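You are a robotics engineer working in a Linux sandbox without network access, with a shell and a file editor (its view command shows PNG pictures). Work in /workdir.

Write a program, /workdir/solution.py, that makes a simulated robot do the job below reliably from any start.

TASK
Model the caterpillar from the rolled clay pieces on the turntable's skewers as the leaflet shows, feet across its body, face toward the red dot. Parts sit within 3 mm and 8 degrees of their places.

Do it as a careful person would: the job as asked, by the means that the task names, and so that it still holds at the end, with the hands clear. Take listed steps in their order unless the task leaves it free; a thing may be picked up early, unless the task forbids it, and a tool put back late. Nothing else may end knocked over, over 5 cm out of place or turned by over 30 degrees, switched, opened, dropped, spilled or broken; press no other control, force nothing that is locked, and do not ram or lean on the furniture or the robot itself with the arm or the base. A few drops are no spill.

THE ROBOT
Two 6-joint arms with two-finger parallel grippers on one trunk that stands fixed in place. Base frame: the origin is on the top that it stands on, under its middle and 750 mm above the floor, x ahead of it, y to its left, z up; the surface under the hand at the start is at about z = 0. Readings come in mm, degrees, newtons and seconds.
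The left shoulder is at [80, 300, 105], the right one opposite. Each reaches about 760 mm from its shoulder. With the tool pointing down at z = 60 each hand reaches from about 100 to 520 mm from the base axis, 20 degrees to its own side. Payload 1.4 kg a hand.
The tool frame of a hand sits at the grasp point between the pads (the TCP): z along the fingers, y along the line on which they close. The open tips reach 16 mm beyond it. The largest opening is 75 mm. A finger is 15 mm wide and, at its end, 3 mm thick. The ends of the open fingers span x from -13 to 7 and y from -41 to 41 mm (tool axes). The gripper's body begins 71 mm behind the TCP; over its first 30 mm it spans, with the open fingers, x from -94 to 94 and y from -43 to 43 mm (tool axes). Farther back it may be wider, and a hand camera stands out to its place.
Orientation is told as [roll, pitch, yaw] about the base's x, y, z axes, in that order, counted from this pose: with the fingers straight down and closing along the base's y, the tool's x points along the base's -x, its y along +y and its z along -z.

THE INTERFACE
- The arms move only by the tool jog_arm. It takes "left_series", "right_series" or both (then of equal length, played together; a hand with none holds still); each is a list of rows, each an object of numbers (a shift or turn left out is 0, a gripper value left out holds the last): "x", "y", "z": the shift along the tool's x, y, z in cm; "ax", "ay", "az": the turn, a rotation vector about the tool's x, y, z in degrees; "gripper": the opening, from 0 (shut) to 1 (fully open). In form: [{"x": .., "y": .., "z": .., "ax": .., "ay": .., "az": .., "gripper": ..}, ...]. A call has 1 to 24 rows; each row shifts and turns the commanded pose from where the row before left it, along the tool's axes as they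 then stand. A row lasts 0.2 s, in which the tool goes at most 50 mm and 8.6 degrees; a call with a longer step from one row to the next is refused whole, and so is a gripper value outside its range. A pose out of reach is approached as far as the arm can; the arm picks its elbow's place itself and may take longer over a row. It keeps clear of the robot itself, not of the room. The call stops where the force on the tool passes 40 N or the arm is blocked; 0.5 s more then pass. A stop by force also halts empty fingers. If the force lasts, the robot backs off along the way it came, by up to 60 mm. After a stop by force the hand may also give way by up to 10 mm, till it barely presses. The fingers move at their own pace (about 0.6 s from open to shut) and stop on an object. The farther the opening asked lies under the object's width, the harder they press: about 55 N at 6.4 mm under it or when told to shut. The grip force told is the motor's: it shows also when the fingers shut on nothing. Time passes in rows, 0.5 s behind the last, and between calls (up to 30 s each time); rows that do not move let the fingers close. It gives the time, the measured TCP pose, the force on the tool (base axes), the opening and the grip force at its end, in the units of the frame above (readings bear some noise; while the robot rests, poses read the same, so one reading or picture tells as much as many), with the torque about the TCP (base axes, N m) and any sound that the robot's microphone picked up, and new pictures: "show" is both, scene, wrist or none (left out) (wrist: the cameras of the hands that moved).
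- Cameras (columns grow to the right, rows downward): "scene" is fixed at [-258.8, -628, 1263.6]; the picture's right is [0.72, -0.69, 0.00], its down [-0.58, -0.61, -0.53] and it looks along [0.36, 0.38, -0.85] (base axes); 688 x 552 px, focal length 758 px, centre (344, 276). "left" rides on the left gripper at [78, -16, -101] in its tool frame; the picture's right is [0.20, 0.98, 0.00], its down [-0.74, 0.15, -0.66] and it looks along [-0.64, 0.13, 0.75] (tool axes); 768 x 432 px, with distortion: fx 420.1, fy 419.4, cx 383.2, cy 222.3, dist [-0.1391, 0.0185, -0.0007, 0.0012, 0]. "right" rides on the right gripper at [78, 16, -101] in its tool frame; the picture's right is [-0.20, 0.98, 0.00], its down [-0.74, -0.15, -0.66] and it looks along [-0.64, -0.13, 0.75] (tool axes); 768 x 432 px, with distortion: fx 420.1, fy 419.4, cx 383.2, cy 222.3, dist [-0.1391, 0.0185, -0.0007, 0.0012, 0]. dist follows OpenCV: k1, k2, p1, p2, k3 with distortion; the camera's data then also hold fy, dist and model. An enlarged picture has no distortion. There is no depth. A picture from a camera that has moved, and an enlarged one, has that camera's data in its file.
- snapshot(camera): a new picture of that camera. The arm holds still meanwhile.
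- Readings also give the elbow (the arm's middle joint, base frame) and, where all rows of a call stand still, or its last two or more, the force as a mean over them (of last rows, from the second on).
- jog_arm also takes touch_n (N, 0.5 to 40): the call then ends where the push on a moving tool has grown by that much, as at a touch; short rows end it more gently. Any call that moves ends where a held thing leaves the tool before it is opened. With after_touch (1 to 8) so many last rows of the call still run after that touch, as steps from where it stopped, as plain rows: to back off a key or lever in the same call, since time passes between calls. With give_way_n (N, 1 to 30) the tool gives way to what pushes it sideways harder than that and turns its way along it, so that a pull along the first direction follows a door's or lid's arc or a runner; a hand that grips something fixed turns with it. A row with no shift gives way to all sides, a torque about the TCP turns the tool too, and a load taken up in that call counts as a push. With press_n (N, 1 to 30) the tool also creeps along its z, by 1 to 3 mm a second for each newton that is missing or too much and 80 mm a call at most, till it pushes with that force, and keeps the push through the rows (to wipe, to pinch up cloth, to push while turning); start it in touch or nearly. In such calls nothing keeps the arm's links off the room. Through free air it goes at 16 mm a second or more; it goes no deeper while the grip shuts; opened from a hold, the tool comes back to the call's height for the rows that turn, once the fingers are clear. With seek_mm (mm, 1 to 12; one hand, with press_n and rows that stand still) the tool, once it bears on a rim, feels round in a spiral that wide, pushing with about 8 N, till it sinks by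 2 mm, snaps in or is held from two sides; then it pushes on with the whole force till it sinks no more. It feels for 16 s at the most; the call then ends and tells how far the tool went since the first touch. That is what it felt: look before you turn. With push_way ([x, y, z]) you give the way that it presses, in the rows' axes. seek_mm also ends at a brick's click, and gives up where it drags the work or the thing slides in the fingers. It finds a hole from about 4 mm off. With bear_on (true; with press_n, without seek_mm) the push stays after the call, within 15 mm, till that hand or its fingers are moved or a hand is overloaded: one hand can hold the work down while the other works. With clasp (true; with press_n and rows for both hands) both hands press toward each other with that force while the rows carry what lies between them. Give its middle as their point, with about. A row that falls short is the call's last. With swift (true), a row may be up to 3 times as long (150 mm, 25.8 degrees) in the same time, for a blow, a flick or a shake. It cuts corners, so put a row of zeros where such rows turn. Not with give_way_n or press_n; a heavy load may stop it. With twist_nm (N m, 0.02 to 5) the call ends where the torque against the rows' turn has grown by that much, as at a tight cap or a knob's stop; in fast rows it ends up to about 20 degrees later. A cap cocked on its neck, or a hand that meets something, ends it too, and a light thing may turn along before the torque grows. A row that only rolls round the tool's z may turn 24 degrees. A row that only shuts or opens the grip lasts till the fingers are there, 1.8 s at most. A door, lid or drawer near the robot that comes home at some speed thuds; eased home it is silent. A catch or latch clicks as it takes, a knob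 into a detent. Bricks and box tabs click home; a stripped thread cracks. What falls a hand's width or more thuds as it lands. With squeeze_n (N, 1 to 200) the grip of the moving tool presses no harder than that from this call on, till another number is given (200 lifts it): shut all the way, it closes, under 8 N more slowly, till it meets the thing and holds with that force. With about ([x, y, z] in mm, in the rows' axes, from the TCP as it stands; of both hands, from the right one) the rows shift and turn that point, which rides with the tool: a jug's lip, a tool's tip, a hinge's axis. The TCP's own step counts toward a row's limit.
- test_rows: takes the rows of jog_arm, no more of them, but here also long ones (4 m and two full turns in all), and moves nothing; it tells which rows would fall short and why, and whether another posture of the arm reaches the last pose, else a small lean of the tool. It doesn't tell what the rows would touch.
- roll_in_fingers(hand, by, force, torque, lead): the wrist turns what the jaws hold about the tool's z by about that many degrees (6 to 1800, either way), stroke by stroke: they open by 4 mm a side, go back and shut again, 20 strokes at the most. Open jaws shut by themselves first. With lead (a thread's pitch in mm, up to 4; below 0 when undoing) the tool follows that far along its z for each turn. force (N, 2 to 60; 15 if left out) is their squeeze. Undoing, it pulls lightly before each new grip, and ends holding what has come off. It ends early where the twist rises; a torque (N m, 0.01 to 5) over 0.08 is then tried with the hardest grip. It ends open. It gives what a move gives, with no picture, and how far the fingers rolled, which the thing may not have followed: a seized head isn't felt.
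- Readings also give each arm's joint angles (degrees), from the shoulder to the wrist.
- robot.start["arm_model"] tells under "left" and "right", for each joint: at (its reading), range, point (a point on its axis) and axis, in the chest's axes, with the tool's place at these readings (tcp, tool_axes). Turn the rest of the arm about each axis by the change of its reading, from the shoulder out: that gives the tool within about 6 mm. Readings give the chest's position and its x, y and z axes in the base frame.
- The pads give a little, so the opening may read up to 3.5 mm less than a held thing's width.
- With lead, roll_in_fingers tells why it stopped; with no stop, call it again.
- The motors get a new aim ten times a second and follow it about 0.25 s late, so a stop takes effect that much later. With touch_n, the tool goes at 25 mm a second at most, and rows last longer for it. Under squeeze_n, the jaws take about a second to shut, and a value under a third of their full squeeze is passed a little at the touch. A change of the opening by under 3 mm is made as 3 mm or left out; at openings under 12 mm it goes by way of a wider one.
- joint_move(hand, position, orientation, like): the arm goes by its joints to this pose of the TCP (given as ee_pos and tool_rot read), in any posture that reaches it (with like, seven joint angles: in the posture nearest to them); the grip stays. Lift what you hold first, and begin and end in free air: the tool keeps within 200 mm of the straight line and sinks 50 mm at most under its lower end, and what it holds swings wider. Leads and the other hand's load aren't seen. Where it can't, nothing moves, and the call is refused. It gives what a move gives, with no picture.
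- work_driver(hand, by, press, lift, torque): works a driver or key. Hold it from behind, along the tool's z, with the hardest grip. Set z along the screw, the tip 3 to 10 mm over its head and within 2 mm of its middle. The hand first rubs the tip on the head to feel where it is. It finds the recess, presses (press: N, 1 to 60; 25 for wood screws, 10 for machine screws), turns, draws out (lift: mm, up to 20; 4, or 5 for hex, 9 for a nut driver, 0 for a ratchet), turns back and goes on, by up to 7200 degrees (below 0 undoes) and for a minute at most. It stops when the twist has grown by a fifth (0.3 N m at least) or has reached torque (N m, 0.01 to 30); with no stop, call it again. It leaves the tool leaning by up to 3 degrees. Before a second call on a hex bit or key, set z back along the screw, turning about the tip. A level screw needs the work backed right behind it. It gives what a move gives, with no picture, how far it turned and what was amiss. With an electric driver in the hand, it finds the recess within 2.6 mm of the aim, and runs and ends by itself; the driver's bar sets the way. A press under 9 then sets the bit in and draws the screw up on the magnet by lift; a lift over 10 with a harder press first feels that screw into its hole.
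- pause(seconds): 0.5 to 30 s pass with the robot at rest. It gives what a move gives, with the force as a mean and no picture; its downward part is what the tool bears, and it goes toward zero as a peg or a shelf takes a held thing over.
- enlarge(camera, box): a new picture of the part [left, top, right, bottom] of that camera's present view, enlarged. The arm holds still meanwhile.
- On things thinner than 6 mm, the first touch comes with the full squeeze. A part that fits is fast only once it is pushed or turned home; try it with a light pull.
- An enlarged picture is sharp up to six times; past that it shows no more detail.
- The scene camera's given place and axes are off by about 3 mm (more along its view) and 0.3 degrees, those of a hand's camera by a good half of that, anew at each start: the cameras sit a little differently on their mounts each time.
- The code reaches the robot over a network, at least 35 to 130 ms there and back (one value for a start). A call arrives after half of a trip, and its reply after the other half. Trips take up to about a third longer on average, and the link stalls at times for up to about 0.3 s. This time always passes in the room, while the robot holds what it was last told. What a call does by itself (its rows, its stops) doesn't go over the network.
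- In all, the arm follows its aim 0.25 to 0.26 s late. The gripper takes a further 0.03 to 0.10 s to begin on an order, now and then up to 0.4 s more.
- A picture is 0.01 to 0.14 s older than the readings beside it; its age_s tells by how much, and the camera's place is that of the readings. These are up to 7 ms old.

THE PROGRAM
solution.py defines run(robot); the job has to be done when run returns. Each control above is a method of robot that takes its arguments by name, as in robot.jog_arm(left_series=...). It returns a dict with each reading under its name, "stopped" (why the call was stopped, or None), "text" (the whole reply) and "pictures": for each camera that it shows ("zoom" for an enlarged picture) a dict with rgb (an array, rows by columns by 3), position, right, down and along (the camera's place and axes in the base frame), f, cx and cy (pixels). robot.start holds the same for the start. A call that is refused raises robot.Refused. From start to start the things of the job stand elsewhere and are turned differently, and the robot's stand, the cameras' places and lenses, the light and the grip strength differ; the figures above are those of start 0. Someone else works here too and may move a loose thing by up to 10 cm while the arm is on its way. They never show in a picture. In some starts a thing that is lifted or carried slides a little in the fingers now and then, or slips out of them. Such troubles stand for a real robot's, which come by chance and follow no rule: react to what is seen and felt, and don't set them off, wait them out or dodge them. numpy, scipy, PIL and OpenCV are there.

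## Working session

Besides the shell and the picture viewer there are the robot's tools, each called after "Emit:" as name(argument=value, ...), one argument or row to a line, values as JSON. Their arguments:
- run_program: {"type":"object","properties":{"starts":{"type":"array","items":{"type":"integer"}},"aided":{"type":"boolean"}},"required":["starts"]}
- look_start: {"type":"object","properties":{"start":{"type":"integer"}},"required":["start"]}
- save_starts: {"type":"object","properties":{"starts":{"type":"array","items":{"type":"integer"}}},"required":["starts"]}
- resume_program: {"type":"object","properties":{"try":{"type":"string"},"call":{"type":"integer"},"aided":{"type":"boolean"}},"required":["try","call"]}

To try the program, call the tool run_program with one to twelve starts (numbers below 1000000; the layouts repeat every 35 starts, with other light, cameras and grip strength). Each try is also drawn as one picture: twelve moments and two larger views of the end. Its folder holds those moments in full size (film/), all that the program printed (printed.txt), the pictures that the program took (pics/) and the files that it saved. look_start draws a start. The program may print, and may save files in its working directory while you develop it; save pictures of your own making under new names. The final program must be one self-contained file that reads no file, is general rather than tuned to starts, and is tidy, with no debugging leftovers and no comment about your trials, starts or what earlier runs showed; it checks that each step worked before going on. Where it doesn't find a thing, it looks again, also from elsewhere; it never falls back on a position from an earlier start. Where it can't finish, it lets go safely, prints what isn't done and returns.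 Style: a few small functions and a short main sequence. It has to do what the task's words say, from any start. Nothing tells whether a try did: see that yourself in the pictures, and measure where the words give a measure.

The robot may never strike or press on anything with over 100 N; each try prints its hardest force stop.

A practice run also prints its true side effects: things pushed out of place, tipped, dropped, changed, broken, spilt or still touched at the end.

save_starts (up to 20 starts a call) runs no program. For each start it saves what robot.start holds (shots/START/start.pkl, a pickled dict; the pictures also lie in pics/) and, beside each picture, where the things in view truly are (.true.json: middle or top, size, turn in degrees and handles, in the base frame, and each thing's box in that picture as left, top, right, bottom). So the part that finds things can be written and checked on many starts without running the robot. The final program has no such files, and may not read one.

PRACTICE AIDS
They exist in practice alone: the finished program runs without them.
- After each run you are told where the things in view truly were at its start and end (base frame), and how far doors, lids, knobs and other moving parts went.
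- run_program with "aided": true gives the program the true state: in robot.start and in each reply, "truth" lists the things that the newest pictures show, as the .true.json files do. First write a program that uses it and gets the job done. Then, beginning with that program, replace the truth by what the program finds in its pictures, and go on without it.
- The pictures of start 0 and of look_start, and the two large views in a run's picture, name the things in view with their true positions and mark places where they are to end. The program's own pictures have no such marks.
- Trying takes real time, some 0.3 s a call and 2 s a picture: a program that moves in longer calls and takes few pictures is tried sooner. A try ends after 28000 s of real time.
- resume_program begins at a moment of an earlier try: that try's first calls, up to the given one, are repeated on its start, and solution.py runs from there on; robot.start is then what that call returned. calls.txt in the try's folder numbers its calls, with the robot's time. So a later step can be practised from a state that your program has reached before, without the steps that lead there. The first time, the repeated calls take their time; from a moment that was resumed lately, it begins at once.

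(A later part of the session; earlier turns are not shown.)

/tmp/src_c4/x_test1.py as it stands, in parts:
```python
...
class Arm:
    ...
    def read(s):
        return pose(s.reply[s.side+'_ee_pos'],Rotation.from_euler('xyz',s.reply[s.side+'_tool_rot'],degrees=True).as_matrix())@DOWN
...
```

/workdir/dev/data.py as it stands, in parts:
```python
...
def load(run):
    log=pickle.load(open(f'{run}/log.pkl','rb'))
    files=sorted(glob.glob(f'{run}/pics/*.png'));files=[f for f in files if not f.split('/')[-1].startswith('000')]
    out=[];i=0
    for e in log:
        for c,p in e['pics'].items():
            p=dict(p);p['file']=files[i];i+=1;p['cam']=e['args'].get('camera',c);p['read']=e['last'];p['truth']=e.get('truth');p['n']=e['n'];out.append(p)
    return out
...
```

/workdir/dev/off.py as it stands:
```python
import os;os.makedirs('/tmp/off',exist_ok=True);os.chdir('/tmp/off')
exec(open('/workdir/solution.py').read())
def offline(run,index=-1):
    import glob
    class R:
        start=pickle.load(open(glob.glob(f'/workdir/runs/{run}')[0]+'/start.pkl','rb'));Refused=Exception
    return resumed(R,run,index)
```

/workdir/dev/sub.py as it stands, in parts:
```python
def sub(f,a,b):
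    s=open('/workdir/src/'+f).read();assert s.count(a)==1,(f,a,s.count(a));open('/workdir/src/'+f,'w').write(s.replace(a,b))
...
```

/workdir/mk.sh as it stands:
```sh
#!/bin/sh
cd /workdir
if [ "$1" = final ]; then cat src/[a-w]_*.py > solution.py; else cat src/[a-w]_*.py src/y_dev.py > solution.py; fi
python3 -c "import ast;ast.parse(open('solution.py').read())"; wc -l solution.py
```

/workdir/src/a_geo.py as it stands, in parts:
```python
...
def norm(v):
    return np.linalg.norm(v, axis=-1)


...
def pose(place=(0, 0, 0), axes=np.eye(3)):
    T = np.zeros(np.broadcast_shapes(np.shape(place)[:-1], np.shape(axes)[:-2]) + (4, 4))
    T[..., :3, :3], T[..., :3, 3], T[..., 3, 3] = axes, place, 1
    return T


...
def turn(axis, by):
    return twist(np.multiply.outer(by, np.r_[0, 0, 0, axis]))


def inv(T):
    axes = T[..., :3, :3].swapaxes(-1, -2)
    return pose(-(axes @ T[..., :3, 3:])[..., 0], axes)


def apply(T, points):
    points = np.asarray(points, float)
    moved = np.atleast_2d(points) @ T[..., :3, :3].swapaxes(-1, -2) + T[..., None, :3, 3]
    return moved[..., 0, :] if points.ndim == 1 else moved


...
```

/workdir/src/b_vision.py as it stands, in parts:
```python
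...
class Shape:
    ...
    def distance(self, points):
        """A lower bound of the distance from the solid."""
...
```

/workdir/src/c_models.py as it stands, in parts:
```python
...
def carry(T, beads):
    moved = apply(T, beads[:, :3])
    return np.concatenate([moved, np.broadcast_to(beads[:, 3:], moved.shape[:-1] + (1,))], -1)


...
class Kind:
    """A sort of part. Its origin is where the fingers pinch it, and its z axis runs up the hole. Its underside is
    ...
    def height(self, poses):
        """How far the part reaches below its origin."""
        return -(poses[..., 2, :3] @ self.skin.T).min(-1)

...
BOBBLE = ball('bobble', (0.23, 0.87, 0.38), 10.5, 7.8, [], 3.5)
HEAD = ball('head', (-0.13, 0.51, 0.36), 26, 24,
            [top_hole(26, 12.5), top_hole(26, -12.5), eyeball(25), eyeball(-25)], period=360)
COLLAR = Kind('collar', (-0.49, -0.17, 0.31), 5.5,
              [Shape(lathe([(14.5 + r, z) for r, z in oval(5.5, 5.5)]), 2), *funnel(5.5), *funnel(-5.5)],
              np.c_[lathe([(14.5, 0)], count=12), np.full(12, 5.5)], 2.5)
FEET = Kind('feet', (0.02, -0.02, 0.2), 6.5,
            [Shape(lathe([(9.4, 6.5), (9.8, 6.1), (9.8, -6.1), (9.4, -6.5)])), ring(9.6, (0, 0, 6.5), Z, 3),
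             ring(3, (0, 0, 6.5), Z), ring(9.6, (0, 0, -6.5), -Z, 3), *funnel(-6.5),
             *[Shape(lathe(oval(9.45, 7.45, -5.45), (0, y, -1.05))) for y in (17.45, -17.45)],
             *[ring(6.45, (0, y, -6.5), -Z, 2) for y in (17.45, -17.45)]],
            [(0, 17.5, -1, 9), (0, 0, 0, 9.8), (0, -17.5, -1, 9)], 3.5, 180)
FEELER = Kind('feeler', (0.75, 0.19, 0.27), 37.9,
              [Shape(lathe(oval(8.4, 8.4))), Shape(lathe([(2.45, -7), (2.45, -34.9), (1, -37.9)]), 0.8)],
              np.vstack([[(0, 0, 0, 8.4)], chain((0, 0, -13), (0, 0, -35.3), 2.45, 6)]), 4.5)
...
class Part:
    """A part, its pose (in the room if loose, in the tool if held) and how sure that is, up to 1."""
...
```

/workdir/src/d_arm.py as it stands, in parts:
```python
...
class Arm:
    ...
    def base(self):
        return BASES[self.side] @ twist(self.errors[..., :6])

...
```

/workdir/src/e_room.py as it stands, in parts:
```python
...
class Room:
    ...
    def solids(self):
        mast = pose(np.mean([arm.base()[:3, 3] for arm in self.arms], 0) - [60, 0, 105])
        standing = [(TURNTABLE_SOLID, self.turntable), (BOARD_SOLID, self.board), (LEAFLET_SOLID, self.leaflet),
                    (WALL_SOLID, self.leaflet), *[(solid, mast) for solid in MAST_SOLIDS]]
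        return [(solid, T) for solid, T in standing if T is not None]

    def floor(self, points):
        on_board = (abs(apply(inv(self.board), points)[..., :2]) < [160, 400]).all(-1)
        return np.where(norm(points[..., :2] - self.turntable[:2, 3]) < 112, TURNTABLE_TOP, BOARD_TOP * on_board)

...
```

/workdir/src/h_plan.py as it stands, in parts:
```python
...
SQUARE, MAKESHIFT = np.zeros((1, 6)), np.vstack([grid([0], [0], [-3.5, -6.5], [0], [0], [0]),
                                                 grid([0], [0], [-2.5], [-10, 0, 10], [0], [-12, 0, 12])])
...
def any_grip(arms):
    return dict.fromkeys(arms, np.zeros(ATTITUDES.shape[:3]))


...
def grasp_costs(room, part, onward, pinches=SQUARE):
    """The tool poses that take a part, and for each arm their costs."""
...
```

View /workdir/viz/m.png

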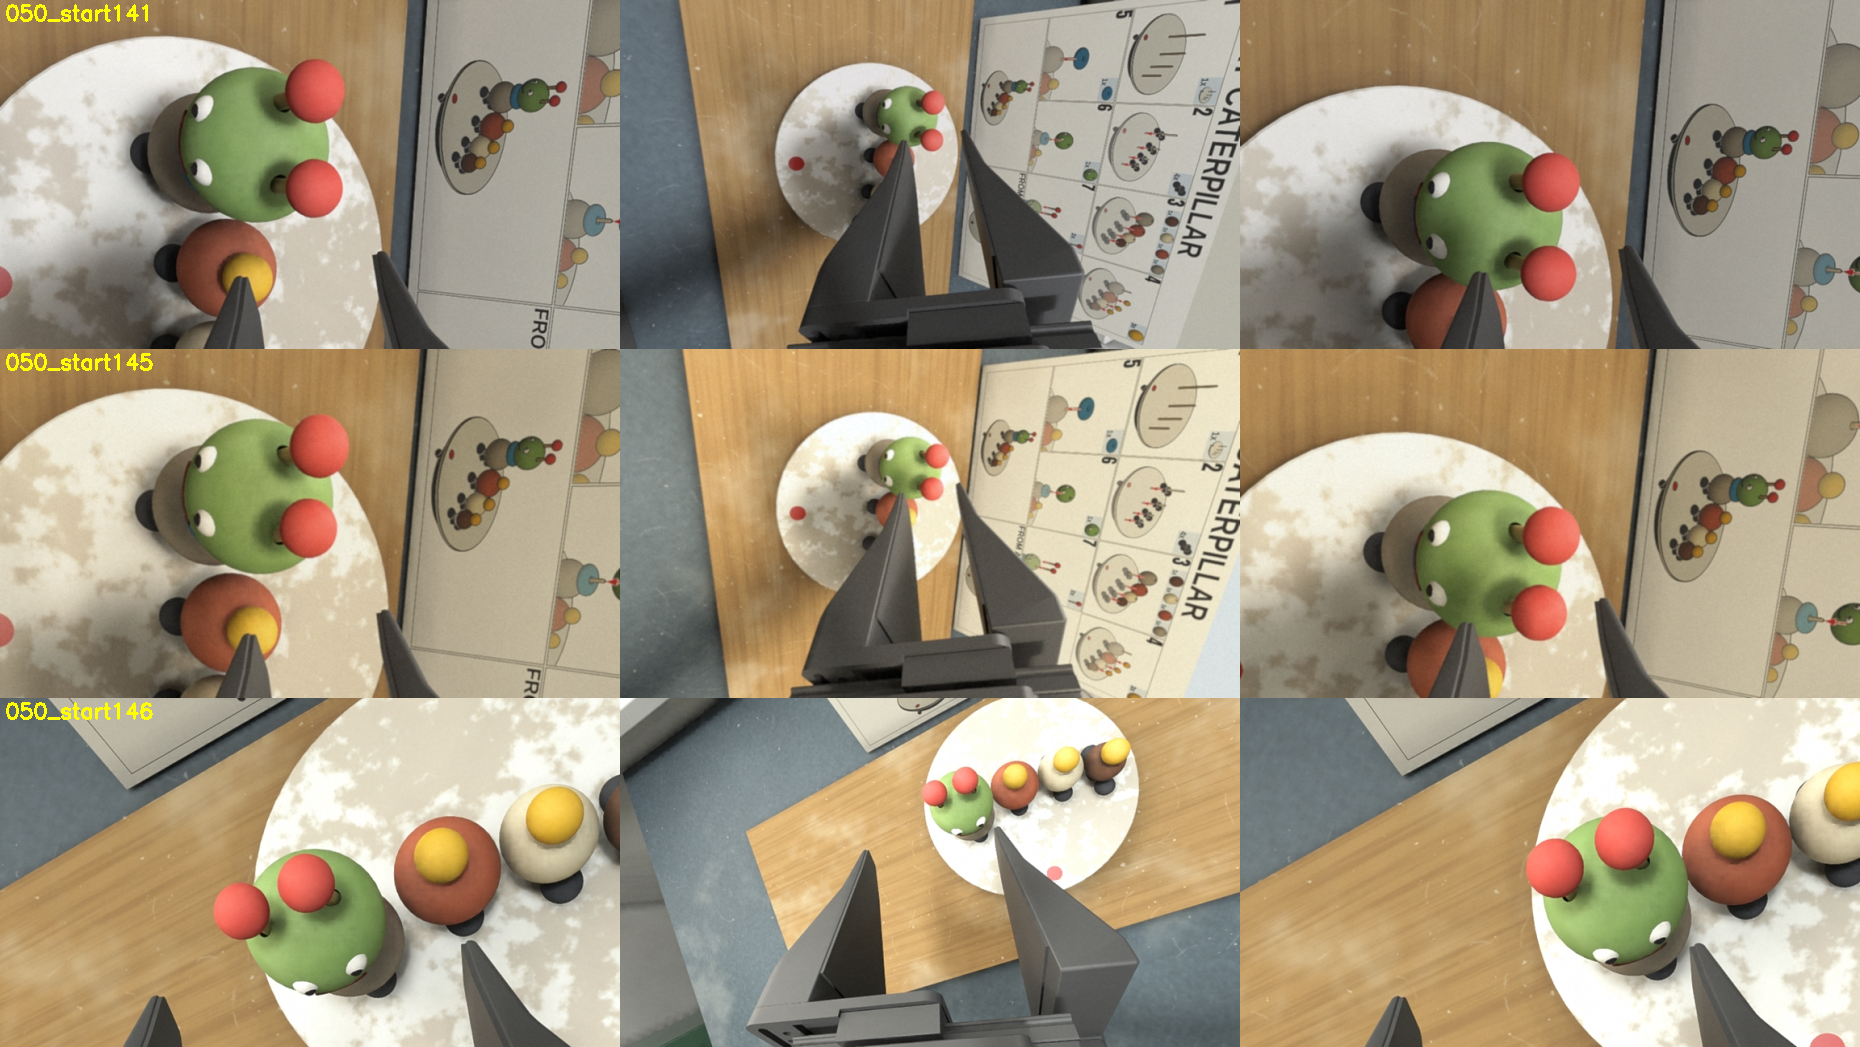

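View /workdir/runs/050_start145/film.png

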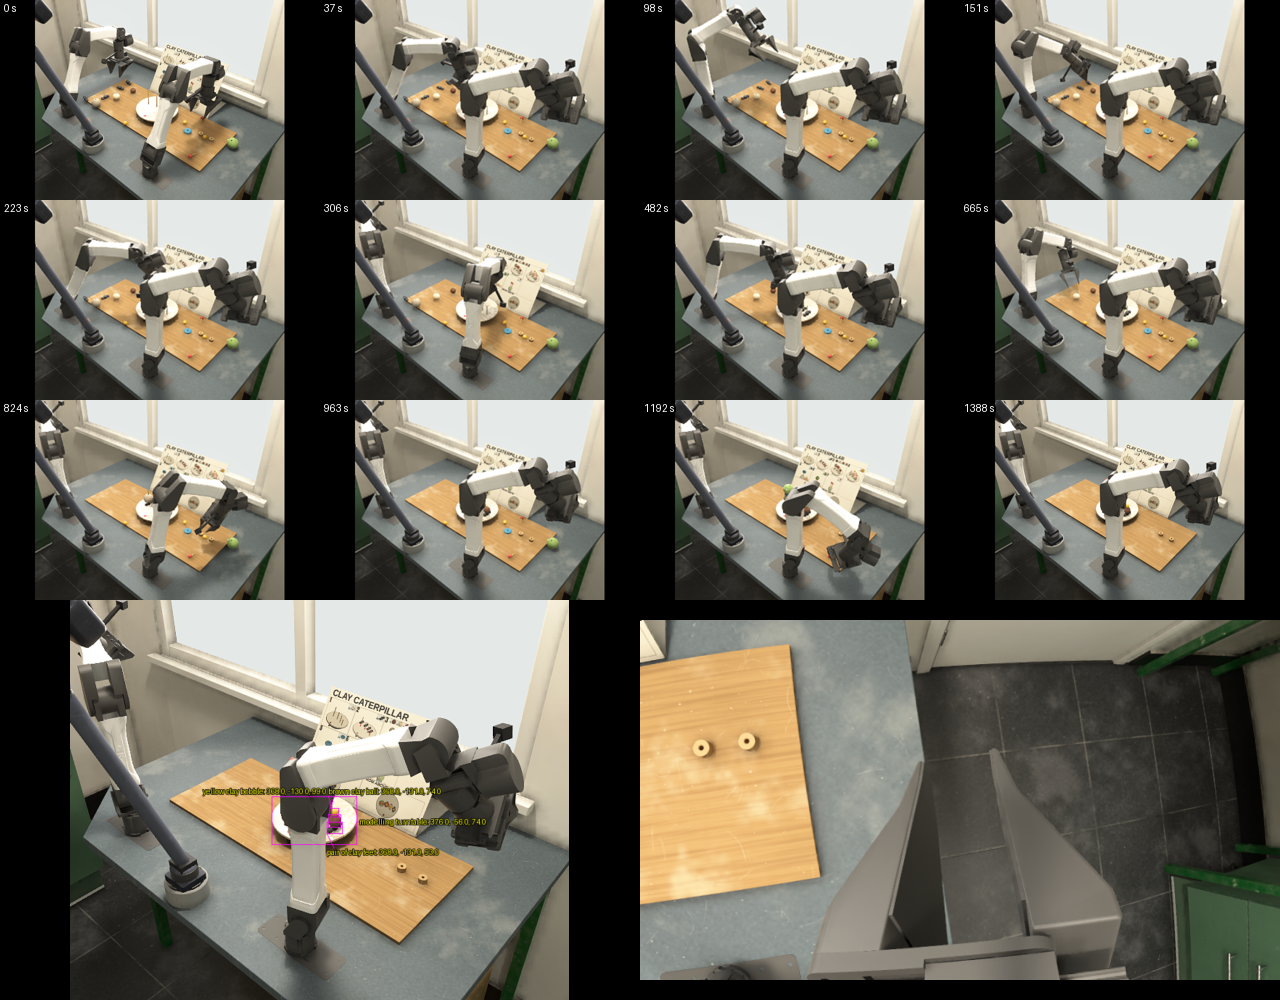

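```bash
cd /workdir && cat > dev/late.py <<'E'
import sys,glob,cv2,json,numpy as np
d=glob.glob(f'/workdir/runs/{sys.argv[1]}')[0]
P=sorted(glob.glob(d+'/pics/*_zoom.png'),key=lambda p:int(p.split('/')[-1].split('_')[0]))
def f(p):
    j=json.load(open(p[:-3]+'json'));return j.get('f') or j.get('focal_length') or j.get('fx')
P=[p for p in P if f(p)<600][-int(sys.argv[2]):];P=[P[int(i)] for i in np.linspace(0,len(P)-1,6)]
ims=[cv2.resize(cv2.imread(p),(620,349),interpolation=cv2.INTER_AREA) for p in P]
for im,p in zip(ims,P): cv2.putText(im,p.split('/')[-1],(5,20),0,.6,(0,255,255),2)
cv2.imwrite('/workdir/viz/m.png',np.vstack([np.hstack(ims[:3]),np.hstack(ims[3:])]))
E
python3 dev/late.py 050_start145 14
```

```text
(no output)
```

View /workdir/viz/m.png

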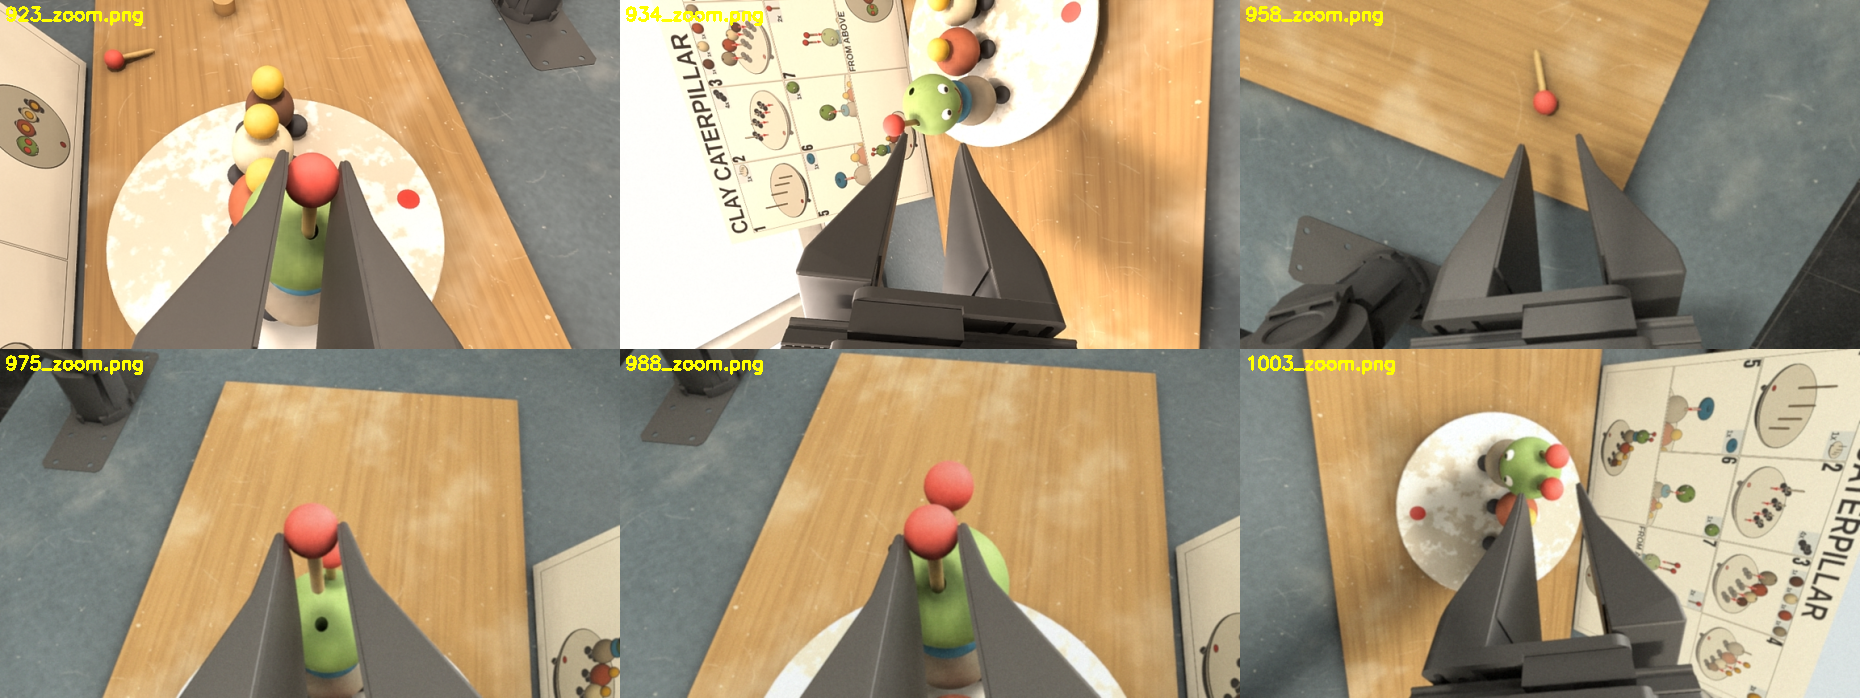

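```bash
cd /workdir && ./mk.sh >/dev/null && cat > /tmp/t11.py <<'E'
__name__='x'
exec(open('/workdir/dev/off.py').read())
import sys,json,glob
room=offline('049_start85',40);room.built={};room.loose=[]
for a in room.arms: a.errors=a.errors*0
room.turntable=pose([376,-56,46])@turn(Z,-90);room.board=pose([356,-56,0]);room.leaflet=pose([556,-56,0])
R=np.random.default_rng(1)
def rest(kind,how,x,y):
    T=turn(Z,R.uniform(0,360))@turn(Y,how);b=carry(pose([x,y,0])@T,kind.beads)[:,:3]
    fl=room.floor(b)
    if np.ptp(fl)>0 or fl[0]>20: return None
    T=pose([x,y,fl[0]+kind.height(T)])@T;b=carry(T,kind.beads)
    if min((s.distance(apply(inv(P),b[:,:3]))-b[:,3]).min() for s,P in room.solids())<-1.5: return None
    if min(norm(T[:2,3]-a.base()[:2,3]) for a in room.arms)<50+kind.radius: return None
    return Part(kind,T)
for name in sys.argv[1:]:
  kind,how={'feet':(FEET,0),'side':(FEET,90),'bobble':(BOBBLE,0),'feeler':(FEELER,81),'head':(HEAD,0),'collar':(COLLAR,0)}[name]
  print(name,' y from 540 to -660')
  for x in range(700,-30,-40):
    row=''
    for y in range(540,-661,-30):
        p=rest(kind,how,x,y)
        if p is None: row+=' ';continue
        ok=[np.isfinite(grasp_costs(room,p,any_grip(room.arms),SQUARE)[1].min())]
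        row+='.' if ok[0] else 'm' if np.isfinite(grasp_costs(room,p,any_grip(room.arms),MAKESHIFT)[1].min()) else 'X'
    print(f'{x:4d} {row}',flush=True)
E
(timeout 560 python3 /tmp/t11.py feet feeler > /tmp/o1 & timeout 560 python3 /tmp/t11.py bobble head > /tmp/o2; wait); paste /tmp/o1 /tmp/o2
python3 - <<'E'
import json,glob,numpy as np
P=[]
for s in range(35):
    seen={}
    for f in glob.glob(f'/workdir/shots/{s}/pics/*.true.json'):
        j=json.load(open(f));j=j if isinstance(j,list) else j['things']
        for t in j:
            if 'clay' in t['name']: seen[tuple(t['centre'])]=t['name']
    P+=[(c,n,s) for c,n in seen.items()]
C=np.array([p[0] for p in P]);print(len(C),C.min(0),C.max(0))
d=np.minimum(np.hypot(C[:,0]-60,C[:,1]-300),np.hypot(C[:,0]-60,C[:,1]+300))
print('near base',[(P[i][1].split()[-1],P[i][2],int(d[i])) for i in np.argsort(d)[:14]])
print('far',[(P[i][1].split()[-1],P[i][2],C[i,:2].astype(int).tolist()) for i in np.argsort(-C[:,0])[:8]])
print('low x',[(P[i][1].split()[-1],P[i][2],C[i,:2].astype(int).tolist()) for i in np.argsort(C[:,0])[:10]])
E
./mk.sh final
```

```text
feet  y from 540 to -660	bobble  y from 540 to -660
 700 XXXXXXXXXXXXX               XXXXXXXXXXXXX	 700 Xmmmmmmmmmmmm               mmmmmmmmXXXXX
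 660 XX.....m....X               X..m.mmXXXXXX	 660 mm..........m               .......mmmmXX
 620 ...........mm               mm........XXX	 620 .............               ..........mmm
 580 .............               ............m	 580 .............               .............
 540 ...............  m mm .    .. ...........	 540 .........................................
 500 ......                             ......	 500 .......                           .......
 460 ......                             ......	 460 .......                           .......
 420 ......                            .......	 420 .......                           .......
 380 .......                           .......	 380 .......                           .......
 340 ......                            .......	 340 .......                           .......
 300 ......                            .......	 300 .......                           .......
 260 ......                            .......	 260 .......                           .......
 220 .......                           .......	 220 .......                           .......
 180 .......m    m .           mmm  . ........	 180 .......mm...................mm...........
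 140 .......mX.................mmm.m..........	 140 .........................................
 100 .....X     X.............X     X.........	 100 .....XX   XX.............XX   XX.........
  60 ....XX     XX....m .....XX     Xm........	  60 .....X     X.............X     X.........
  20 .....X     X....     ....X     X.........	  20 .....XX   XX....m   .....XX   XX.........
 -20 ......mXmXm.....     .....mXmXm..........	 -20 .................   .....................
feeler  y from 540 to -660	head  y from 540 to -660
 700 XXmm.m.m..m.X               ....mm.mXXXXX	 700 m...........m               m.......mmmXX
 660 .m..........m               m.....mm..mXX	 660 .............               m..........mm
 620 .m..........                ..........m.X	 620 ............m               .............
 580 ............                .............	 580 .............               .............
 540 .............  ... .  .  ..  . ..........	 540 .........................................
 500 ......m  .. .... ..   ... ... ..  .......	 500 ......                            .......
 460 ......  .........      ..........  ......	 460 ......                            .......
 420 ...... .........m       .......... ......	 420 ......                            .......
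 380 ................         ....m...........	 380 ......                            .......
 340 ...... .........        m......... ......	 340 ......                            .......
 300 ...... ..........      m......... .......	 300 ......                            .......
 260 ....... ..........m  X ..........  ......	 260 ......                            .......
 220 ...... ..... . .... .. ...  .. .. .......	 220 ......                            .......
 180 .......    .   m ...   . .mmmm.. ........	 180 .......                           .......
 140 .......   .................   ...........	 140 .........................................
 100 .....X     X............mX     X.........	 100 ......     ...............     m.........
  60 .....X     X......m.....mX     X.........	  60 .....X     Xm....   ....mX     X.........
  20 .....X     X....m    ...mX     X.........	  20 ......     .....     ....m     ..........
 -20 .......   m.....m    ......   ...........	 -20 ................     ....................
503 [  65. -675.    6.] [662. 544.  35.]
near base [('ball', 22, 92), ('bobble', 4, 105), ('bobble', 19, 115), ('collar', 11, 115), ('bobble', 2, 116), ('feet', 33, 124), ('head', 31, 124), ('head', 25, 126), ('feet', 13, 130), ('head', 33, 132), ('bobble', 19, 135), ('feet', 31, 135), ('bobble', 1, 135), ('bobble', 15, 140)]
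far [('feet', 26, [662, 130]), ('feet', 19, [640, 230]), ('feet', 9, [602, 205]), ('ball', 11, [576, 240]), ('feet', 22, [568, 335]), ('ball', 12, [559, 311]), ('ball', 34, [555, -9]), ('ball', 14, [554, 64])]
low x [('ball', 3, [65, -48]), ('ball', 5, [66, 153]), ('feet', 12, [92, 141]), ('feet', 34, [98, 30]), ('feet', 14, [99, -71]), ('feet', 30, [103, -93]), ('ball', 25, [108, 89]), ('bobble', 2, [112, -196]), ('feet', 2, [117, 39]), ('head', 3, [120, -514])]
1681 solution.py
```

```bash
cd /workdir && python3 - <<'E'
exec(open('dev/sub.py').read())
sub('c_models.py',"FEET = Kind('feet',","FEET = Kind('pair of feet',")
E
./mk.sh final; cp solution.py /workdir/final_v1.py; md5sum solution.py
```

```text
1681 solution.py
ab8f1d905d3d3061785746550fb6f81f  solution.py
```

Emit:
run_program(
  starts=[148,149,154,156,157,160,164,166,174],
)

```text
start 148: the program ran to its end; ended at 1484 s after 979 calls; force stops 0; side effects: none; picture: runs/051_start148/film.png
truly, at the start (base frame, mm): modelling turntable middle [368.0, -64.0, 74.0], turned -89.0 degrees; pair of clay feet middle [313.0, 222.0, 17.0], turned 161.0 degrees; grey clay ball middle [206.0, 365.0, 24.0], turned 28.0 degrees; pair of clay feet middle [412.0, 345.0, 11.0], turned 83.0 degrees; red clay ball middle [446.0, 127.0, 32.0], turned -89.0 degrees; yellow clay bobble middle [200.0, -327.0, 19.0], turned 113.0 degrees; pair of clay feet middle [303.0, 150.0, 17.0], turned -100.0 degrees; cream clay ball middle [311.0, 368.0, 20.0], turned 29.0 degrees; yellow clay bobble middle [221.0, -222.0, 19.0], turned 0.0 degrees; pair of clay feet middle [193.0, 57.0, 17.0], turned 104.0 degrees; brown clay ball middle [464.0, 262.0, 25.0], turned -120.0 degrees; yellow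 clay bobble middle [316.0, -250.0, 19.0], turned 94.0 degrees; blue clay collar middle [448.0, -256.0, 16.0], turned 118.0 degrees; green clay head middle [433.0, -337.0, 35.0], turned -49.0 degrees; red clay feeler middle [401.0, -402.0, 16.0], turned 15.0 degrees; red clay feeler middle [257.0, -435.0, 16.0], turned 41.0 degrees
truly, at the end (base frame, mm): modelling turntable middle [368.0, -64.0, 74.0], turned -89.0 degrees; pair of clay feet middle [374.0, -56.0, 53.0], turned 95.0 degrees; grey clay ball middle [363.0, -5.0, 83.0], turned -66.0 degrees; pair of clay feet middle [361.0, -139.0, 53.0], turned 91.0 degrees; red clay ball middle [374.0, -55.0, 81.0], turned -136.0 degrees; yellow clay bobble middle [374.0, -56.0, 112.0], turned 173.0 degrees; pair of clay feet middle [363.0, -6.0, 53.0], turned -90.0 degrees; cream clay ball middle [371.0, -100.0, 78.0], turned 155.0 degrees; brown clay ball middle [361.0, -139.0, 74.0], turned -124.0 degrees; blue clay collar middle [363.0, -6.0, 112.0], turned 115.0 degrees; green clay head middle [363.0, -6.0, 143.0], turned -90.0 degrees; red clay feeler middle [363.0, -18.0, 174.0], turned -165.0 degrees; red clay feeler middle [364.0, 6.0, 174.0], turned -14.0 degrees
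the left arm cannot reach there; looking again
The caterpillar is done.

start 149: the program ran to its end; ended at 2402 s after 1661 calls; force stops 0; side effects: none; picture: runs/051_start149/film.png
truly, at the start (base frame, mm): modelling turntable middle [347.0, -51.0, 74.0], turned 163.0 degrees; pair of clay feet middle [196.0, 119.0, 17.0], turned 139.0 degrees; grey clay ball middle [461.0, 226.0, 34.0], turned -14.0 degrees; red clay ball middle [436.0, 310.0, 32.0], turned -113.0 degrees; yellow clay bobble middle [325.0, -352.0, 19.0], turned -21.0 degrees; pair of clay feet middle [264.0, 338.0, 17.0], turned -173.0 degrees; cream clay ball middle [333.0, 314.0, 29.0], turned -163.0 degrees; yellow clay bobble middle [366.0, -274.0, 19.0], turned 177.0 degrees; pair of clay feet middle [347.0, 216.0, 17.0], turned -16.0 degrees; brown clay ball middle [296.0, 143.0, 25.0], turned 58.0 degrees; yellow clay bobble middle [327.0, -291.0, 19.0], turned 90.0 degrees; blue clay collar middle [398.0, -440.0, 16.0], turned 37.0 degrees; green clay head middle [209.0, -350.0, 35.0], turned -104.0 degrees; red clay feeler middle [476.0, -367.0, 16.0], turned -60.0 degrees; red clay feeler middle [494.0, -300.0, 16.0], turned -142.0 degrees; caterpillar ware board middle [356.0, -56.0, 12.0], turned -90.0 degrees
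truly, at the end (base frame, mm): modelling turntable middle [347.0, -51.0, 74.0], turned 163.0 degrees; pair of clay feet middle [311.0, -42.0, 53.0], turned 165.0 degrees; grey clay ball middle [404.0, -64.0, 83.0], turned 5.0 degrees; pair of clay feet middle [277.0, -22.0, 53.0], turned -19.0 degrees; red clay ball middle [352.0, -59.0, 81.0], turned 153.0 degrees; yellow clay bobble middle [278.0, -21.0, 99.0], turned -100.0 degrees; pair of clay feet middle [353.0, -59.0, 53.0], turned 163.0 degrees; cream clay ball middle [310.0, -42.0, 78.0], turned -109.0 degrees; yellow clay bobble middle [311.0, -42.0, 105.0], turned 7.0 degrees; pair of clay feet middle [404.0, -64.0, 53.0], turned -17.0 degrees; brown clay ball middle [277.0, -22.0, 74.0], turned 29.0 degrees; yellow clay bobble middle [352.0, -59.0, 112.0], turned 175.0 degrees; blue clay collar middle [403.0, -63.0, 112.0], turned 92.0 degrees; green clay head middle [403.0, -63.0, 143.0], turned 164.0 degrees; red clay feeler middle [390.0, -58.0, 174.0], turned -179.0 degrees; red clay feeler middle [416.0, -66.0, 174.0], turned -179.0 degrees
the fingers missed the pair of feet; looking again
the brown ball does not lie as it did; looking again
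The caterpillar is done.

start 154: the program ran to its end; ended at 1266 s after 859 calls; force stops 0; side effects: none; picture: runs/051_start154/film.png
truly, at the start (base frame, mm): modelling turntable middle [376.0, -256.0, 74.0], turned -90.0 degrees; pair of clay feet middle [180.0, -45.0, 10.0], turned 85.0 degrees; grey clay ball middle [554.0, 64.0, 24.0], turned 5.0 degrees; pair of clay feet middle [455.0, -26.0, 17.0], turned -150.0 degrees; red clay ball middle [350.0, 139.0, 32.0], turned 23.0 degrees; yellow clay bobble middle [263.0, -593.0, 19.0], turned 37.0 degrees; pair of clay feet middle [99.0, -71.0, 7.0], turned -115.0 degrees; cream clay ball middle [341.0, 57.0, 29.0], turned -65.0 degrees; yellow clay bobble middle [362.0, -675.0, 9.0], turned -49.0 degrees; pair of clay feet middle [214.0, 123.0, 17.0], turned 180.0 degrees; brown clay ball middle [279.0, 139.0, 25.0], turned 109.0 degrees; yellow clay bobble middle [199.0, -467.0, 19.0], turned -125.0 degrees; blue clay collar middle [404.0, -566.0, 16.0], turned -24.0 degrees; green clay head middle [436.0, -472.0, 35.0], turned -139.0 degrees; red clay feeler middle [312.0, -426.0, 16.0], turned -46.0 degrees; red clay feeler middle [452.0, -584.0, 16.0], turned 96.0 degrees
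truly, at the end (base frame, mm): modelling turntable middle [376.0, -256.0, 74.0], turned -90.0 degrees; pair of clay feet middle [368.0, -331.0, 53.0], turned -90.0 degrees; grey clay ball middle [371.0, -198.0, 83.0], turned -43.0 degrees; pair of clay feet middle [382.0, -248.0, 53.0], turned 90.0 degrees; red clay ball middle [381.0, -247.0, 81.0], turned 5.0 degrees; yellow clay bobble middle [378.0, -293.0, 105.0], turned 54.0 degrees; pair of clay feet middle [378.0, -293.0, 53.0], turned -89.0 degrees; cream clay ball middle [378.0, -293.0, 78.0], turned -170.0 degrees; yellow clay bobble middle [382.0, -247.0, 112.0], turned 61.0 degrees; pair of clay feet middle [372.0, -197.0, 53.0], turned 94.0 degrees; brown clay ball middle [368.0, -330.0, 74.0], turned 33.0 degrees; yellow clay bobble middle [368.0, -331.0, 99.0], turned -81.0 degrees; blue clay collar middle [371.0, -198.0, 112.0], turned 22.0 degrees; green clay head middle [371.0, -198.0, 143.0], turned -89.0 degrees; red clay feeler middle [371.0, -211.0, 174.0], turned -15.0 degrees; red clay feeler middle [372.0, -186.0, 174.0], turned -15.0 degrees
The caterpillar is done.

start 156: the program ran to its end; ended at 1425 s after 988 calls; force stops 0; side effects: none; picture: runs/051_start156/film.png
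truly, at the start (base frame, mm): modelling turntable middle [376.0, -106.0, 74.0], turned -90.0 degrees; pair of clay feet middle [435.0, 111.0, 17.0], turned 110.0 degrees; grey clay ball middle [337.0, 154.0, 34.0], turned 87.0 degrees; pair of clay feet middle [202.0, 67.0, 17.0], turned 176.0 degrees; red clay ball middle [376.0, 261.0, 32.0], turned -173.0 degrees; yellow clay bobble middle [228.0, -443.0, 19.0], turned -14.0 degrees; pair of clay feet middle [301.0, 263.0, 17.0], turned -72.0 degrees; cream clay ball middle [233.0, 290.0, 29.0], turned 91.0 degrees; yellow clay bobble middle [406.0, -529.0, 9.0], turned 55.0 degrees; pair of clay feet middle [209.0, 221.0, 17.0], turned 59.0 degrees; brown clay ball middle [546.0, 167.0, 15.0], turned 106.0 degrees; yellow clay bobble middle [222.0, -387.0, 19.0], turned 33.0 degrees; blue clay collar middle [295.0, -462.0, 16.0], turned -68.0 degrees; green clay head middle [282.0, -316.0, 35.0], turned -156.0 degrees; red clay feeler middle [205.0, -307.0, 15.0], turned -72.0 degrees; caterpillar ware board middle [356.0, -106.0, 12.0], turned -90.0 degrees
truly, at the end (base frame, mm): modelling turntable middle [376.0, -106.0, 74.0], turned -90.0 degrees; pair of clay feet middle [372.0, -48.0, 53.0], turned 89.0 degrees; grey clay ball middle [372.0, -47.0, 83.0], turned 61.0 degrees; pair of clay feet middle [368.0, -180.0, 53.0], turned -90.0 degrees; red clay ball middle [381.0, -97.0, 81.0], turned 124.0 degrees; yellow clay bobble middle [377.0, -142.0, 105.0], turned -76.0 degrees; pair of clay feet middle [383.0, -98.0, 53.0], turned -90.0 degrees; cream clay ball middle [378.0, -142.0, 78.0], turned 180.0 degrees; yellow clay bobble middle [382.0, -98.0, 112.0], turned -5.0 degrees; pair of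 clay feet middle [378.0, -142.0, 53.0], turned 91.0 degrees; brown clay ball middle [368.0, -181.0, 74.0], turned 142.0 degrees; yellow clay bobble middle [368.0, -181.0, 99.0], turned -178.0 degrees; blue clay collar middle [372.0, -48.0, 112.0], turned 52.0 degrees; green clay head middle [372.0, -48.0, 143.0], turned -89.0 degrees; red clay feeler middle [371.0, -36.0, 174.0], turned -16.0 degrees; red clay feeler middle [371.0, -61.0, 174.0], turned -138.0 degrees
The caterpillar is done.

start 157: the program ran to its end; ended at 2222 s after 1586 calls; force stops 0; side effects: none; picture: runs/051_start157/film.png
truly, at the start (base frame, mm): modelling turntable middle [376.0, 44.0, 74.0], turned -90.0 degrees; pair of clay feet middle [467.0, 234.0, 17.0], turned -94.0 degrees; grey clay ball middle [202.0, 247.0, 34.0], turned -75.0 degrees; pair of clay feet middle [510.0, 280.0, 17.0], turned 95.0 degrees; red clay ball middle [428.0, 409.0, 32.0], turned 174.0 degrees; yellow clay bobble middle [210.0, -327.0, 19.0], turned 134.0 degrees; pair of clay feet middle [191.0, 129.0, 14.0], turned -137.0 degrees; cream clay ball middle [291.0, 308.0, 29.0], turned -69.0 degrees; yellow clay bobble middle [295.0, -327.0, 19.0], turned -77.0 degrees; pair of clay feet middle [358.0, 317.0, 17.0], turned 162.0 degrees; brown clay ball middle [205.0, 397.0, 25.0], turned -48.0 degrees; yellow clay bobble middle [357.0, -348.0, 19.0], turned -163.0 degrees; blue clay collar middle [197.0, -154.0, 16.0], turned 36.0 degrees; green clay head middle [322.0, -211.0, 35.0], turned -63.0 degrees; red clay feeler middle [525.0, -243.0, 6.0], turned 9.0 degrees; caterpillar ware board middle [356.0, 44.0, 12.0], turned -90.0 degrees
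truly, at the end (base frame, mm): modelling turntable middle [376.0, 44.0, 74.0], turned -90.0 degrees; pair of clay feet middle [381.0, 52.0, 53.0], turned -92.0 degrees; grey clay ball middle [371.0, 102.0, 83.0], turned 172.0 degrees; pair of clay feet middle [378.0, 7.0, 53.0], turned 90.0 degrees; red clay ball middle [381.0, 52.0, 81.0], turned 155.0 degrees; yellow clay bobble middle [381.0, 52.0, 112.0], turned -123.0 degrees; pair of clay feet middle [367.0, -31.0, 53.0], turned 92.0 degrees; cream clay ball middle [377.0, 8.0, 78.0], turned 169.0 degrees; yellow clay bobble middle [367.0, -31.0, 99.0], turned -49.0 degrees; pair of clay feet middle [372.0, 103.0, 53.0], turned 88.0 degrees; brown clay ball middle [367.0, -30.0, 74.0], turned -100.0 degrees; yellow clay bobble middle [377.0, 7.0, 105.0], turned -121.0 degrees; blue clay collar middle [371.0, 103.0, 112.0], turned 92.0 degrees; green clay head middle [371.0, 102.0, 143.0], turned -90.0 degrees; red clay feeler middle [370.0, 116.0, 174.0], turned -126.0 degrees; red clay feeler middle [372.0, 91.0, 174.0], turned -43.0 degrees
the feeler does not lie as it did; looking again
the fingers missed the feeler; looking again
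the feeler does not lie as it did; looking again
the fingers missed the feeler; looking again
The caterpillar is done.

start 160: the program ran to its end; ended at 2160 s after 1432 calls; force stops 0; side effects: none; picture: runs/051_start160/film.png
truly, at the start (base frame, mm): modelling turntable middle [376.0, -156.0, 74.0], turned -90.0 degrees; pair of clay feet middle [297.0, 118.0, 17.0], turned 119.0 degrees; grey clay ball middle [395.0, 122.0, 34.0], turned -157.0 degrees; pair of clay feet middle [427.0, 290.0, 7.0], turned 119.0 degrees; red clay ball middle [201.0, 44.0, 32.0], turned 97.0 degrees; yellow clay bobble middle [343.0, -342.0, 19.0], turned -43.0 degrees; pair of clay feet middle [323.0, 184.0, 17.0], turned -19.0 degrees; cream clay ball middle [198.0, 229.0, 29.0], turned 117.0 degrees; yellow clay bobble middle [329.0, -577.0, 9.0], turned 153.0 degrees; pair of clay feet middle [488.0, 99.0, 17.0], turned -24.0 degrees; brown clay ball middle [461.0, 191.0, 25.0], turned 23.0 degrees; yellow clay bobble middle [220.0, -514.0, 19.0], turned 69.0 degrees; blue clay collar middle [331.0, -465.0, 16.0], turned 64.0 degrees; green clay head middle [485.0, -463.0, 35.0], turned 136.0 degrees; red clay feeler middle [433.0, -386.0, 16.0], turned -58.0 degrees; red clay feeler middle [183.0, -411.0, 6.0], turned -163.0 degrees
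truly, at the end (base frame, mm): modelling turntable middle [376.0, -156.0, 74.0], turned -90.0 degrees; pair of clay feet middle [372.0, -98.0, 53.0], turned 90.0 degrees; grey clay ball middle [372.0, -98.0, 83.0], turned 179.0 degrees; pair of clay feet middle [368.0, -232.0, 53.0], turned 91.0 degrees; red clay ball middle [381.0, -148.0, 81.0], turned 85.0 degrees; pair of clay feet middle [378.0, -193.0, 53.0], turned -90.0 degrees; cream clay ball middle [377.0, -193.0, 78.0], turned 49.0 degrees; yellow clay bobble middle [381.0, -148.0, 112.0], turned -122.0 degrees; pair of clay feet middle [382.0, -148.0, 53.0], turned -90.0 degrees; brown clay ball middle [367.0, -230.0, 74.0], turned -157.0 degrees; yellow clay bobble middle [368.0, -231.0, 99.0], turned 79.0 degrees; blue clay collar middle [372.0, -97.0, 112.0], turned 70.0 degrees; green clay head middle [371.0, -97.0, 143.0], turned -89.0 degrees; red clay feeler middle [372.0, -85.0, 174.0], turned -173.0 degrees; red clay feeler middle [372.0, -111.0, 174.0], turned -8.0 degrees
the fingers missed the pair of feet; looking again
the right arm stopped: stopped in row 2 (right hand): the held thing left the tool; the commanded pose is now the measured one; looking again
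the fingers missed the feeler; looking again
the fingers missed the feeler; looking again
the fingers missed the feeler; looking again
the fingers missed the feeler; looking again
the fingers missed the feeler; looking again
the right arm stopped: stopped in row 2 (right hand): the held thing left the tool; the commanded pose is now the measured one; looking again
The caterpillar is done.

start 164: the program ran to its end; ended at 1176 s after 819 calls; force stops 0; side effects: none; picture: runs/051_start164/film.png
truly, at the start (base frame, mm): modelling turntable middle [376.0, -256.0, 74.0], turned -90.0 degrees; pair of clay feet middle [344.0, 151.0, 14.0], turned 158.0 degrees; grey clay ball middle [288.0, 81.0, 34.0], turned 132.0 degrees; pair of clay feet middle [455.0, 131.0, 17.0], turned 158.0 degrees; red clay ball middle [176.0, 2.0, 22.0], turned -46.0 degrees; yellow clay bobble middle [456.0, -423.0, 19.0], turned 20.0 degrees; pair of clay feet middle [279.0, 181.0, 7.0], turned -51.0 degrees; cream clay ball middle [431.0, -42.0, 29.0], turned -120.0 degrees; yellow clay bobble middle [304.0, -655.0, 19.0], turned 95.0 degrees; pair of clay feet middle [241.0, -87.0, 17.0], turned 76.0 degrees; brown clay ball middle [405.0, 139.0, 25.0], turned -73.0 degrees; red clay feeler middle [476.0, -543.0, 16.0], turned -90.0 degrees; red clay feeler middle [188.0, -569.0, 11.0], turned -127.0 degrees; caterpillar ware board middle [356.0, -256.0, 12.0], turned -90.0 degrees; caterpillar leaflet middle [622.0, -276.0, 133.0], turned -89.0 degrees
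truly, at the end (base frame, mm): modelling turntable middle [376.0, -256.0, 74.0], turned -90.0 degrees; pair of clay feet middle [378.0, -292.0, 53.0], turned 90.0 degrees; grey clay ball middle [372.0, -197.0, 83.0], turned 73.0 degrees; pair of clay feet middle [372.0, -198.0, 53.0], turned 94.0 degrees; red clay ball middle [381.0, -248.0, 81.0], turned -131.0 degrees; yellow clay bobble middle [378.0, -293.0, 105.0], turned -7.0 degrees; pair of clay feet middle [367.0, -331.0, 53.0], turned -90.0 degrees; cream clay ball middle [377.0, -293.0, 78.0], turned -167.0 degrees; yellow clay bobble middle [382.0, -248.0, 112.0], turned -129.0 degrees; pair of clay feet middle [382.0, -248.0, 53.0], turned -89.0 degrees; brown clay ball middle [368.0, -330.0, 74.0], turned 0.0 degrees; yellow clay bobble middle [368.0, -330.0, 99.0], turned -123.0 degrees; blue clay collar middle [371.0, -198.0, 112.0], turned -117.0 degrees; green clay head middle [372.0, -198.0, 143.0], turned -89.0 degrees; red clay feeler middle [374.0, -211.0, 174.0], turned -53.0 degrees; red clay feeler middle [371.0, -185.0, 174.0], turned -157.0 degrees
The caterpillar is done.

start 166: the program ran to its end; ended at 1824 s after 1151 calls; force stops 0; side effects: none; picture: runs/051_start166/film.png
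truly, at the start (base frame, mm): modelling turntable middle [376.0, -156.0, 74.0], turned -90.0 degrees; pair of clay feet middle [662.0, 130.0, 7.0], turned 85.0 degrees; grey clay ball middle [365.0, 77.0, 34.0], turned 82.0 degrees; pair of clay feet middle [198.0, 53.0, 17.0], turned -149.0 degrees; red clay ball middle [402.0, 208.0, 32.0], turned 172.0 degrees; yellow clay bobble middle [305.0, -481.0, 19.0], turned -43.0 degrees; pair of clay feet middle [249.0, 106.0, 17.0], turned -87.0 degrees; cream clay ball middle [348.0, 374.0, 19.0], turned -62.0 degrees; yellow clay bobble middle [348.0, -382.0, 19.0], turned -96.0 degrees; pair of clay feet middle [168.0, 171.0, 7.0], turned -70.0 degrees; brown clay ball middle [431.0, 109.0, 25.0], turned -57.0 degrees; yellow clay bobble middle [437.0, -517.0, 19.0], turned -127.0 degrees; blue clay collar middle [206.0, -195.0, 16.0], turned 46.0 degrees; green clay head middle [251.0, -392.0, 35.0], turned -105.0 degrees; red clay feeler middle [196.0, -345.0, 13.0], turned -103.0 degrees; red clay feeler middle [262.0, -311.0, 16.0], turned 150.0 degrees
truly, at the end (base frame, mm): modelling turntable middle [376.0, -156.0, 74.0], turned -90.0 degrees; pair of clay feet middle [367.0, -231.0, 53.0], turned -90.0 degrees; grey clay ball middle [371.0, -98.0, 83.0], turned 45.0 degrees; pair of clay feet middle [382.0, -148.0, 53.0], turned -90.0 degrees; red clay ball middle [382.0, -148.0, 81.0], turned -105.0 degrees; yellow clay bobble middle [368.0, -231.0, 99.0], turned -29.0 degrees; pair of clay feet middle [372.0, -98.0, 53.0], turned -89.0 degrees; cream clay ball middle [378.0, -192.0, 78.0], turned 176.0 degrees; yellow clay bobble middle [382.0, -148.0, 112.0], turned -98.0 degrees; pair of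 clay feet middle [377.0, -193.0, 53.0], turned -88.0 degrees; brown clay ball middle [368.0, -231.0, 74.0], turned 20.0 degrees; yellow clay bobble middle [378.0, -192.0, 105.0], turned -158.0 degrees; blue clay collar middle [371.0, -98.0, 112.0], turned 65.0 degrees; green clay head middle [371.0, -98.0, 143.0], turned -91.0 degrees; red clay feeler middle [371.0, -112.0, 174.0], turned 109.0 degrees; red clay feeler middle [372.0, -87.0, 174.0], turned -36.0 degrees
the fingers missed the cream ball; looking again
the fingers missed the feeler; looking again
the fingers missed the feeler; looking again
the right arm stopped: stopped in row 2 (right hand): the held thing left the tool; the commanded pose is now the measured one; looking again
the feeler does not lie as it did; looking again
the fingers missed the feeler; looking again
The caterpillar is done.

start 174: the program ran to its end; ended at 1485 s after 1066 calls; force stops 0; side effects: none; picture: runs/051_start174/film.png
truly, at the start (base frame, mm): modelling turntable middle [376.0, -256.0, 74.0], turned -90.0 degrees; pair of clay feet middle [347.0, 43.0, 17.0], turned -167.0 degrees; grey clay ball middle [171.0, -86.0, 24.0], turned -85.0 degrees; pair of clay feet middle [98.0, 30.0, 7.0], turned 77.0 degrees; red clay ball middle [555.0, -9.0, 22.0], turned 135.0 degrees; yellow clay bobble middle [391.0, -650.0, 19.0], turned -167.0 degrees; pair of clay feet middle [326.0, 108.0, 17.0], turned -128.0 degrees; cream clay ball middle [489.0, 117.0, 29.0], turned -113.0 degrees; yellow clay bobble middle [271.0, -590.0, 19.0], turned -49.0 degrees; pair of clay feet middle [167.0, 56.0, 7.0], turned 4.0 degrees; brown clay ball middle [239.0, 78.0, 25.0], turned 47.0 degrees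; yellow clay bobble middle [332.0, -631.0, 19.0], turned -21.0 degrees; blue clay collar middle [208.0, -560.0, 16.0], turned 68.0 degrees; green clay head middle [209.0, -439.0, 35.0], turned -98.0 degrees; red clay feeler middle [485.0, -524.0, 16.0], turned 34.0 degrees; red clay feeler middle [377.0, -628.0, 16.0], turned -110.0 degrees
truly, at the end (base frame, mm): modelling turntable middle [376.0, -256.0, 74.0], turned -90.0 degrees; pair of clay feet middle [367.0, -331.0, 53.0], turned 90.0 degrees; grey clay ball middle [371.0, -198.0, 83.0], turned -49.0 degrees; pair of clay feet middle [377.0, -292.0, 53.0], turned -88.0 degrees; red clay ball middle [381.0, -248.0, 81.0], turned 156.0 degrees; yellow clay bobble middle [381.0, -248.0, 112.0], turned -106.0 degrees; pair of clay feet middle [371.0, -198.0, 53.0], turned -90.0 degrees; cream clay ball middle [378.0, -293.0, 78.0], turned -155.0 degrees; yellow clay bobble middle [377.0, -293.0, 105.0], turned 56.0 degrees; pair of clay feet middle [381.0, -248.0, 53.0], turned -90.0 degrees; brown clay ball middle [368.0, -331.0, 74.0], turned -77.0 degrees; yellow clay bobble middle [367.0, -331.0, 99.0], turned 10.0 degrees; blue clay collar middle [371.0, -198.0, 112.0], turned -172.0 degrees; green clay head middle [372.0, -197.0, 143.0], turned -89.0 degrees; red clay feeler middle [372.0, -210.0, 174.0], turned -49.0 degrees; red clay feeler middle [371.0, -185.0, 174.0], turned -50.0 degrees
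too few good views of the turntable for the right arm; looking again
the right arm stopped: stopped in row 5 (right hand): the held thing left the tool; the commanded pose is now the measured one; looking again
The caterpillar is done.
```

```bash
cd /workdir; head -c 700 runs/051_start160/pics/$(ls runs/051_start160/pics | grep zoom.json | head -1); echo; cat > dev/sheet.py <<'E'
import sys,glob,cv2,json,numpy as np
d=glob.glob(f'/workdir/runs/{sys.argv[1]}')[0];a,b=int(sys.argv[2]),int(sys.argv[3]);lo=float(sys.argv[4]) if len(sys.argv)>4 else 600;cols=int(sys.argv[5]) if len(sys.argv)>5 else 8
num=lambda p:int(p.split('/')[-1].split('_')[0])
P=[p for p in sorted(glob.glob(d+'/pics/*_zoom.png'),key=num) if a<=num(p)<=b and json.load(open(p[:-3]+'json'))['f']>lo]
w=1860//cols;h=w*9//16;ims=[cv2.resize(cv2.imread(p),(w,h),interpolation=cv2.INTER_AREA) for p in P]
for im,p in zip(ims,P): cv2.putText(im,str(num(p)),(3,14),0,.5,(255,0,0),2)
ims+=[np.zeros((h,w,3),np.uint8)]*(-len(ims)%cols)
cv2.imwrite('/workdir/viz/m.png',np.vstack([np.hstack(ims[i:i+cols]) for i in range(0,len(ims),cols)]));print(len(P))
E
tail -n 2 runs/051_start160/calls.txt; python3 dev/sheet.py 051_start160 880 1500 600 10
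```

```text
{"position": [240.9, 18.4, 493.3], "right": [-0.9698, 0.1121, -0.2166], "down": [0.1146, 0.9935, 0.0011], "along": [0.2153, -0.0237, -0.9763], "f": 345.1, "cx": 385.7, "cy": 222.8, "age_s": 0.024}
1431 2156.2 s enlarge
1432 2160.3 s jog_arm
68
```

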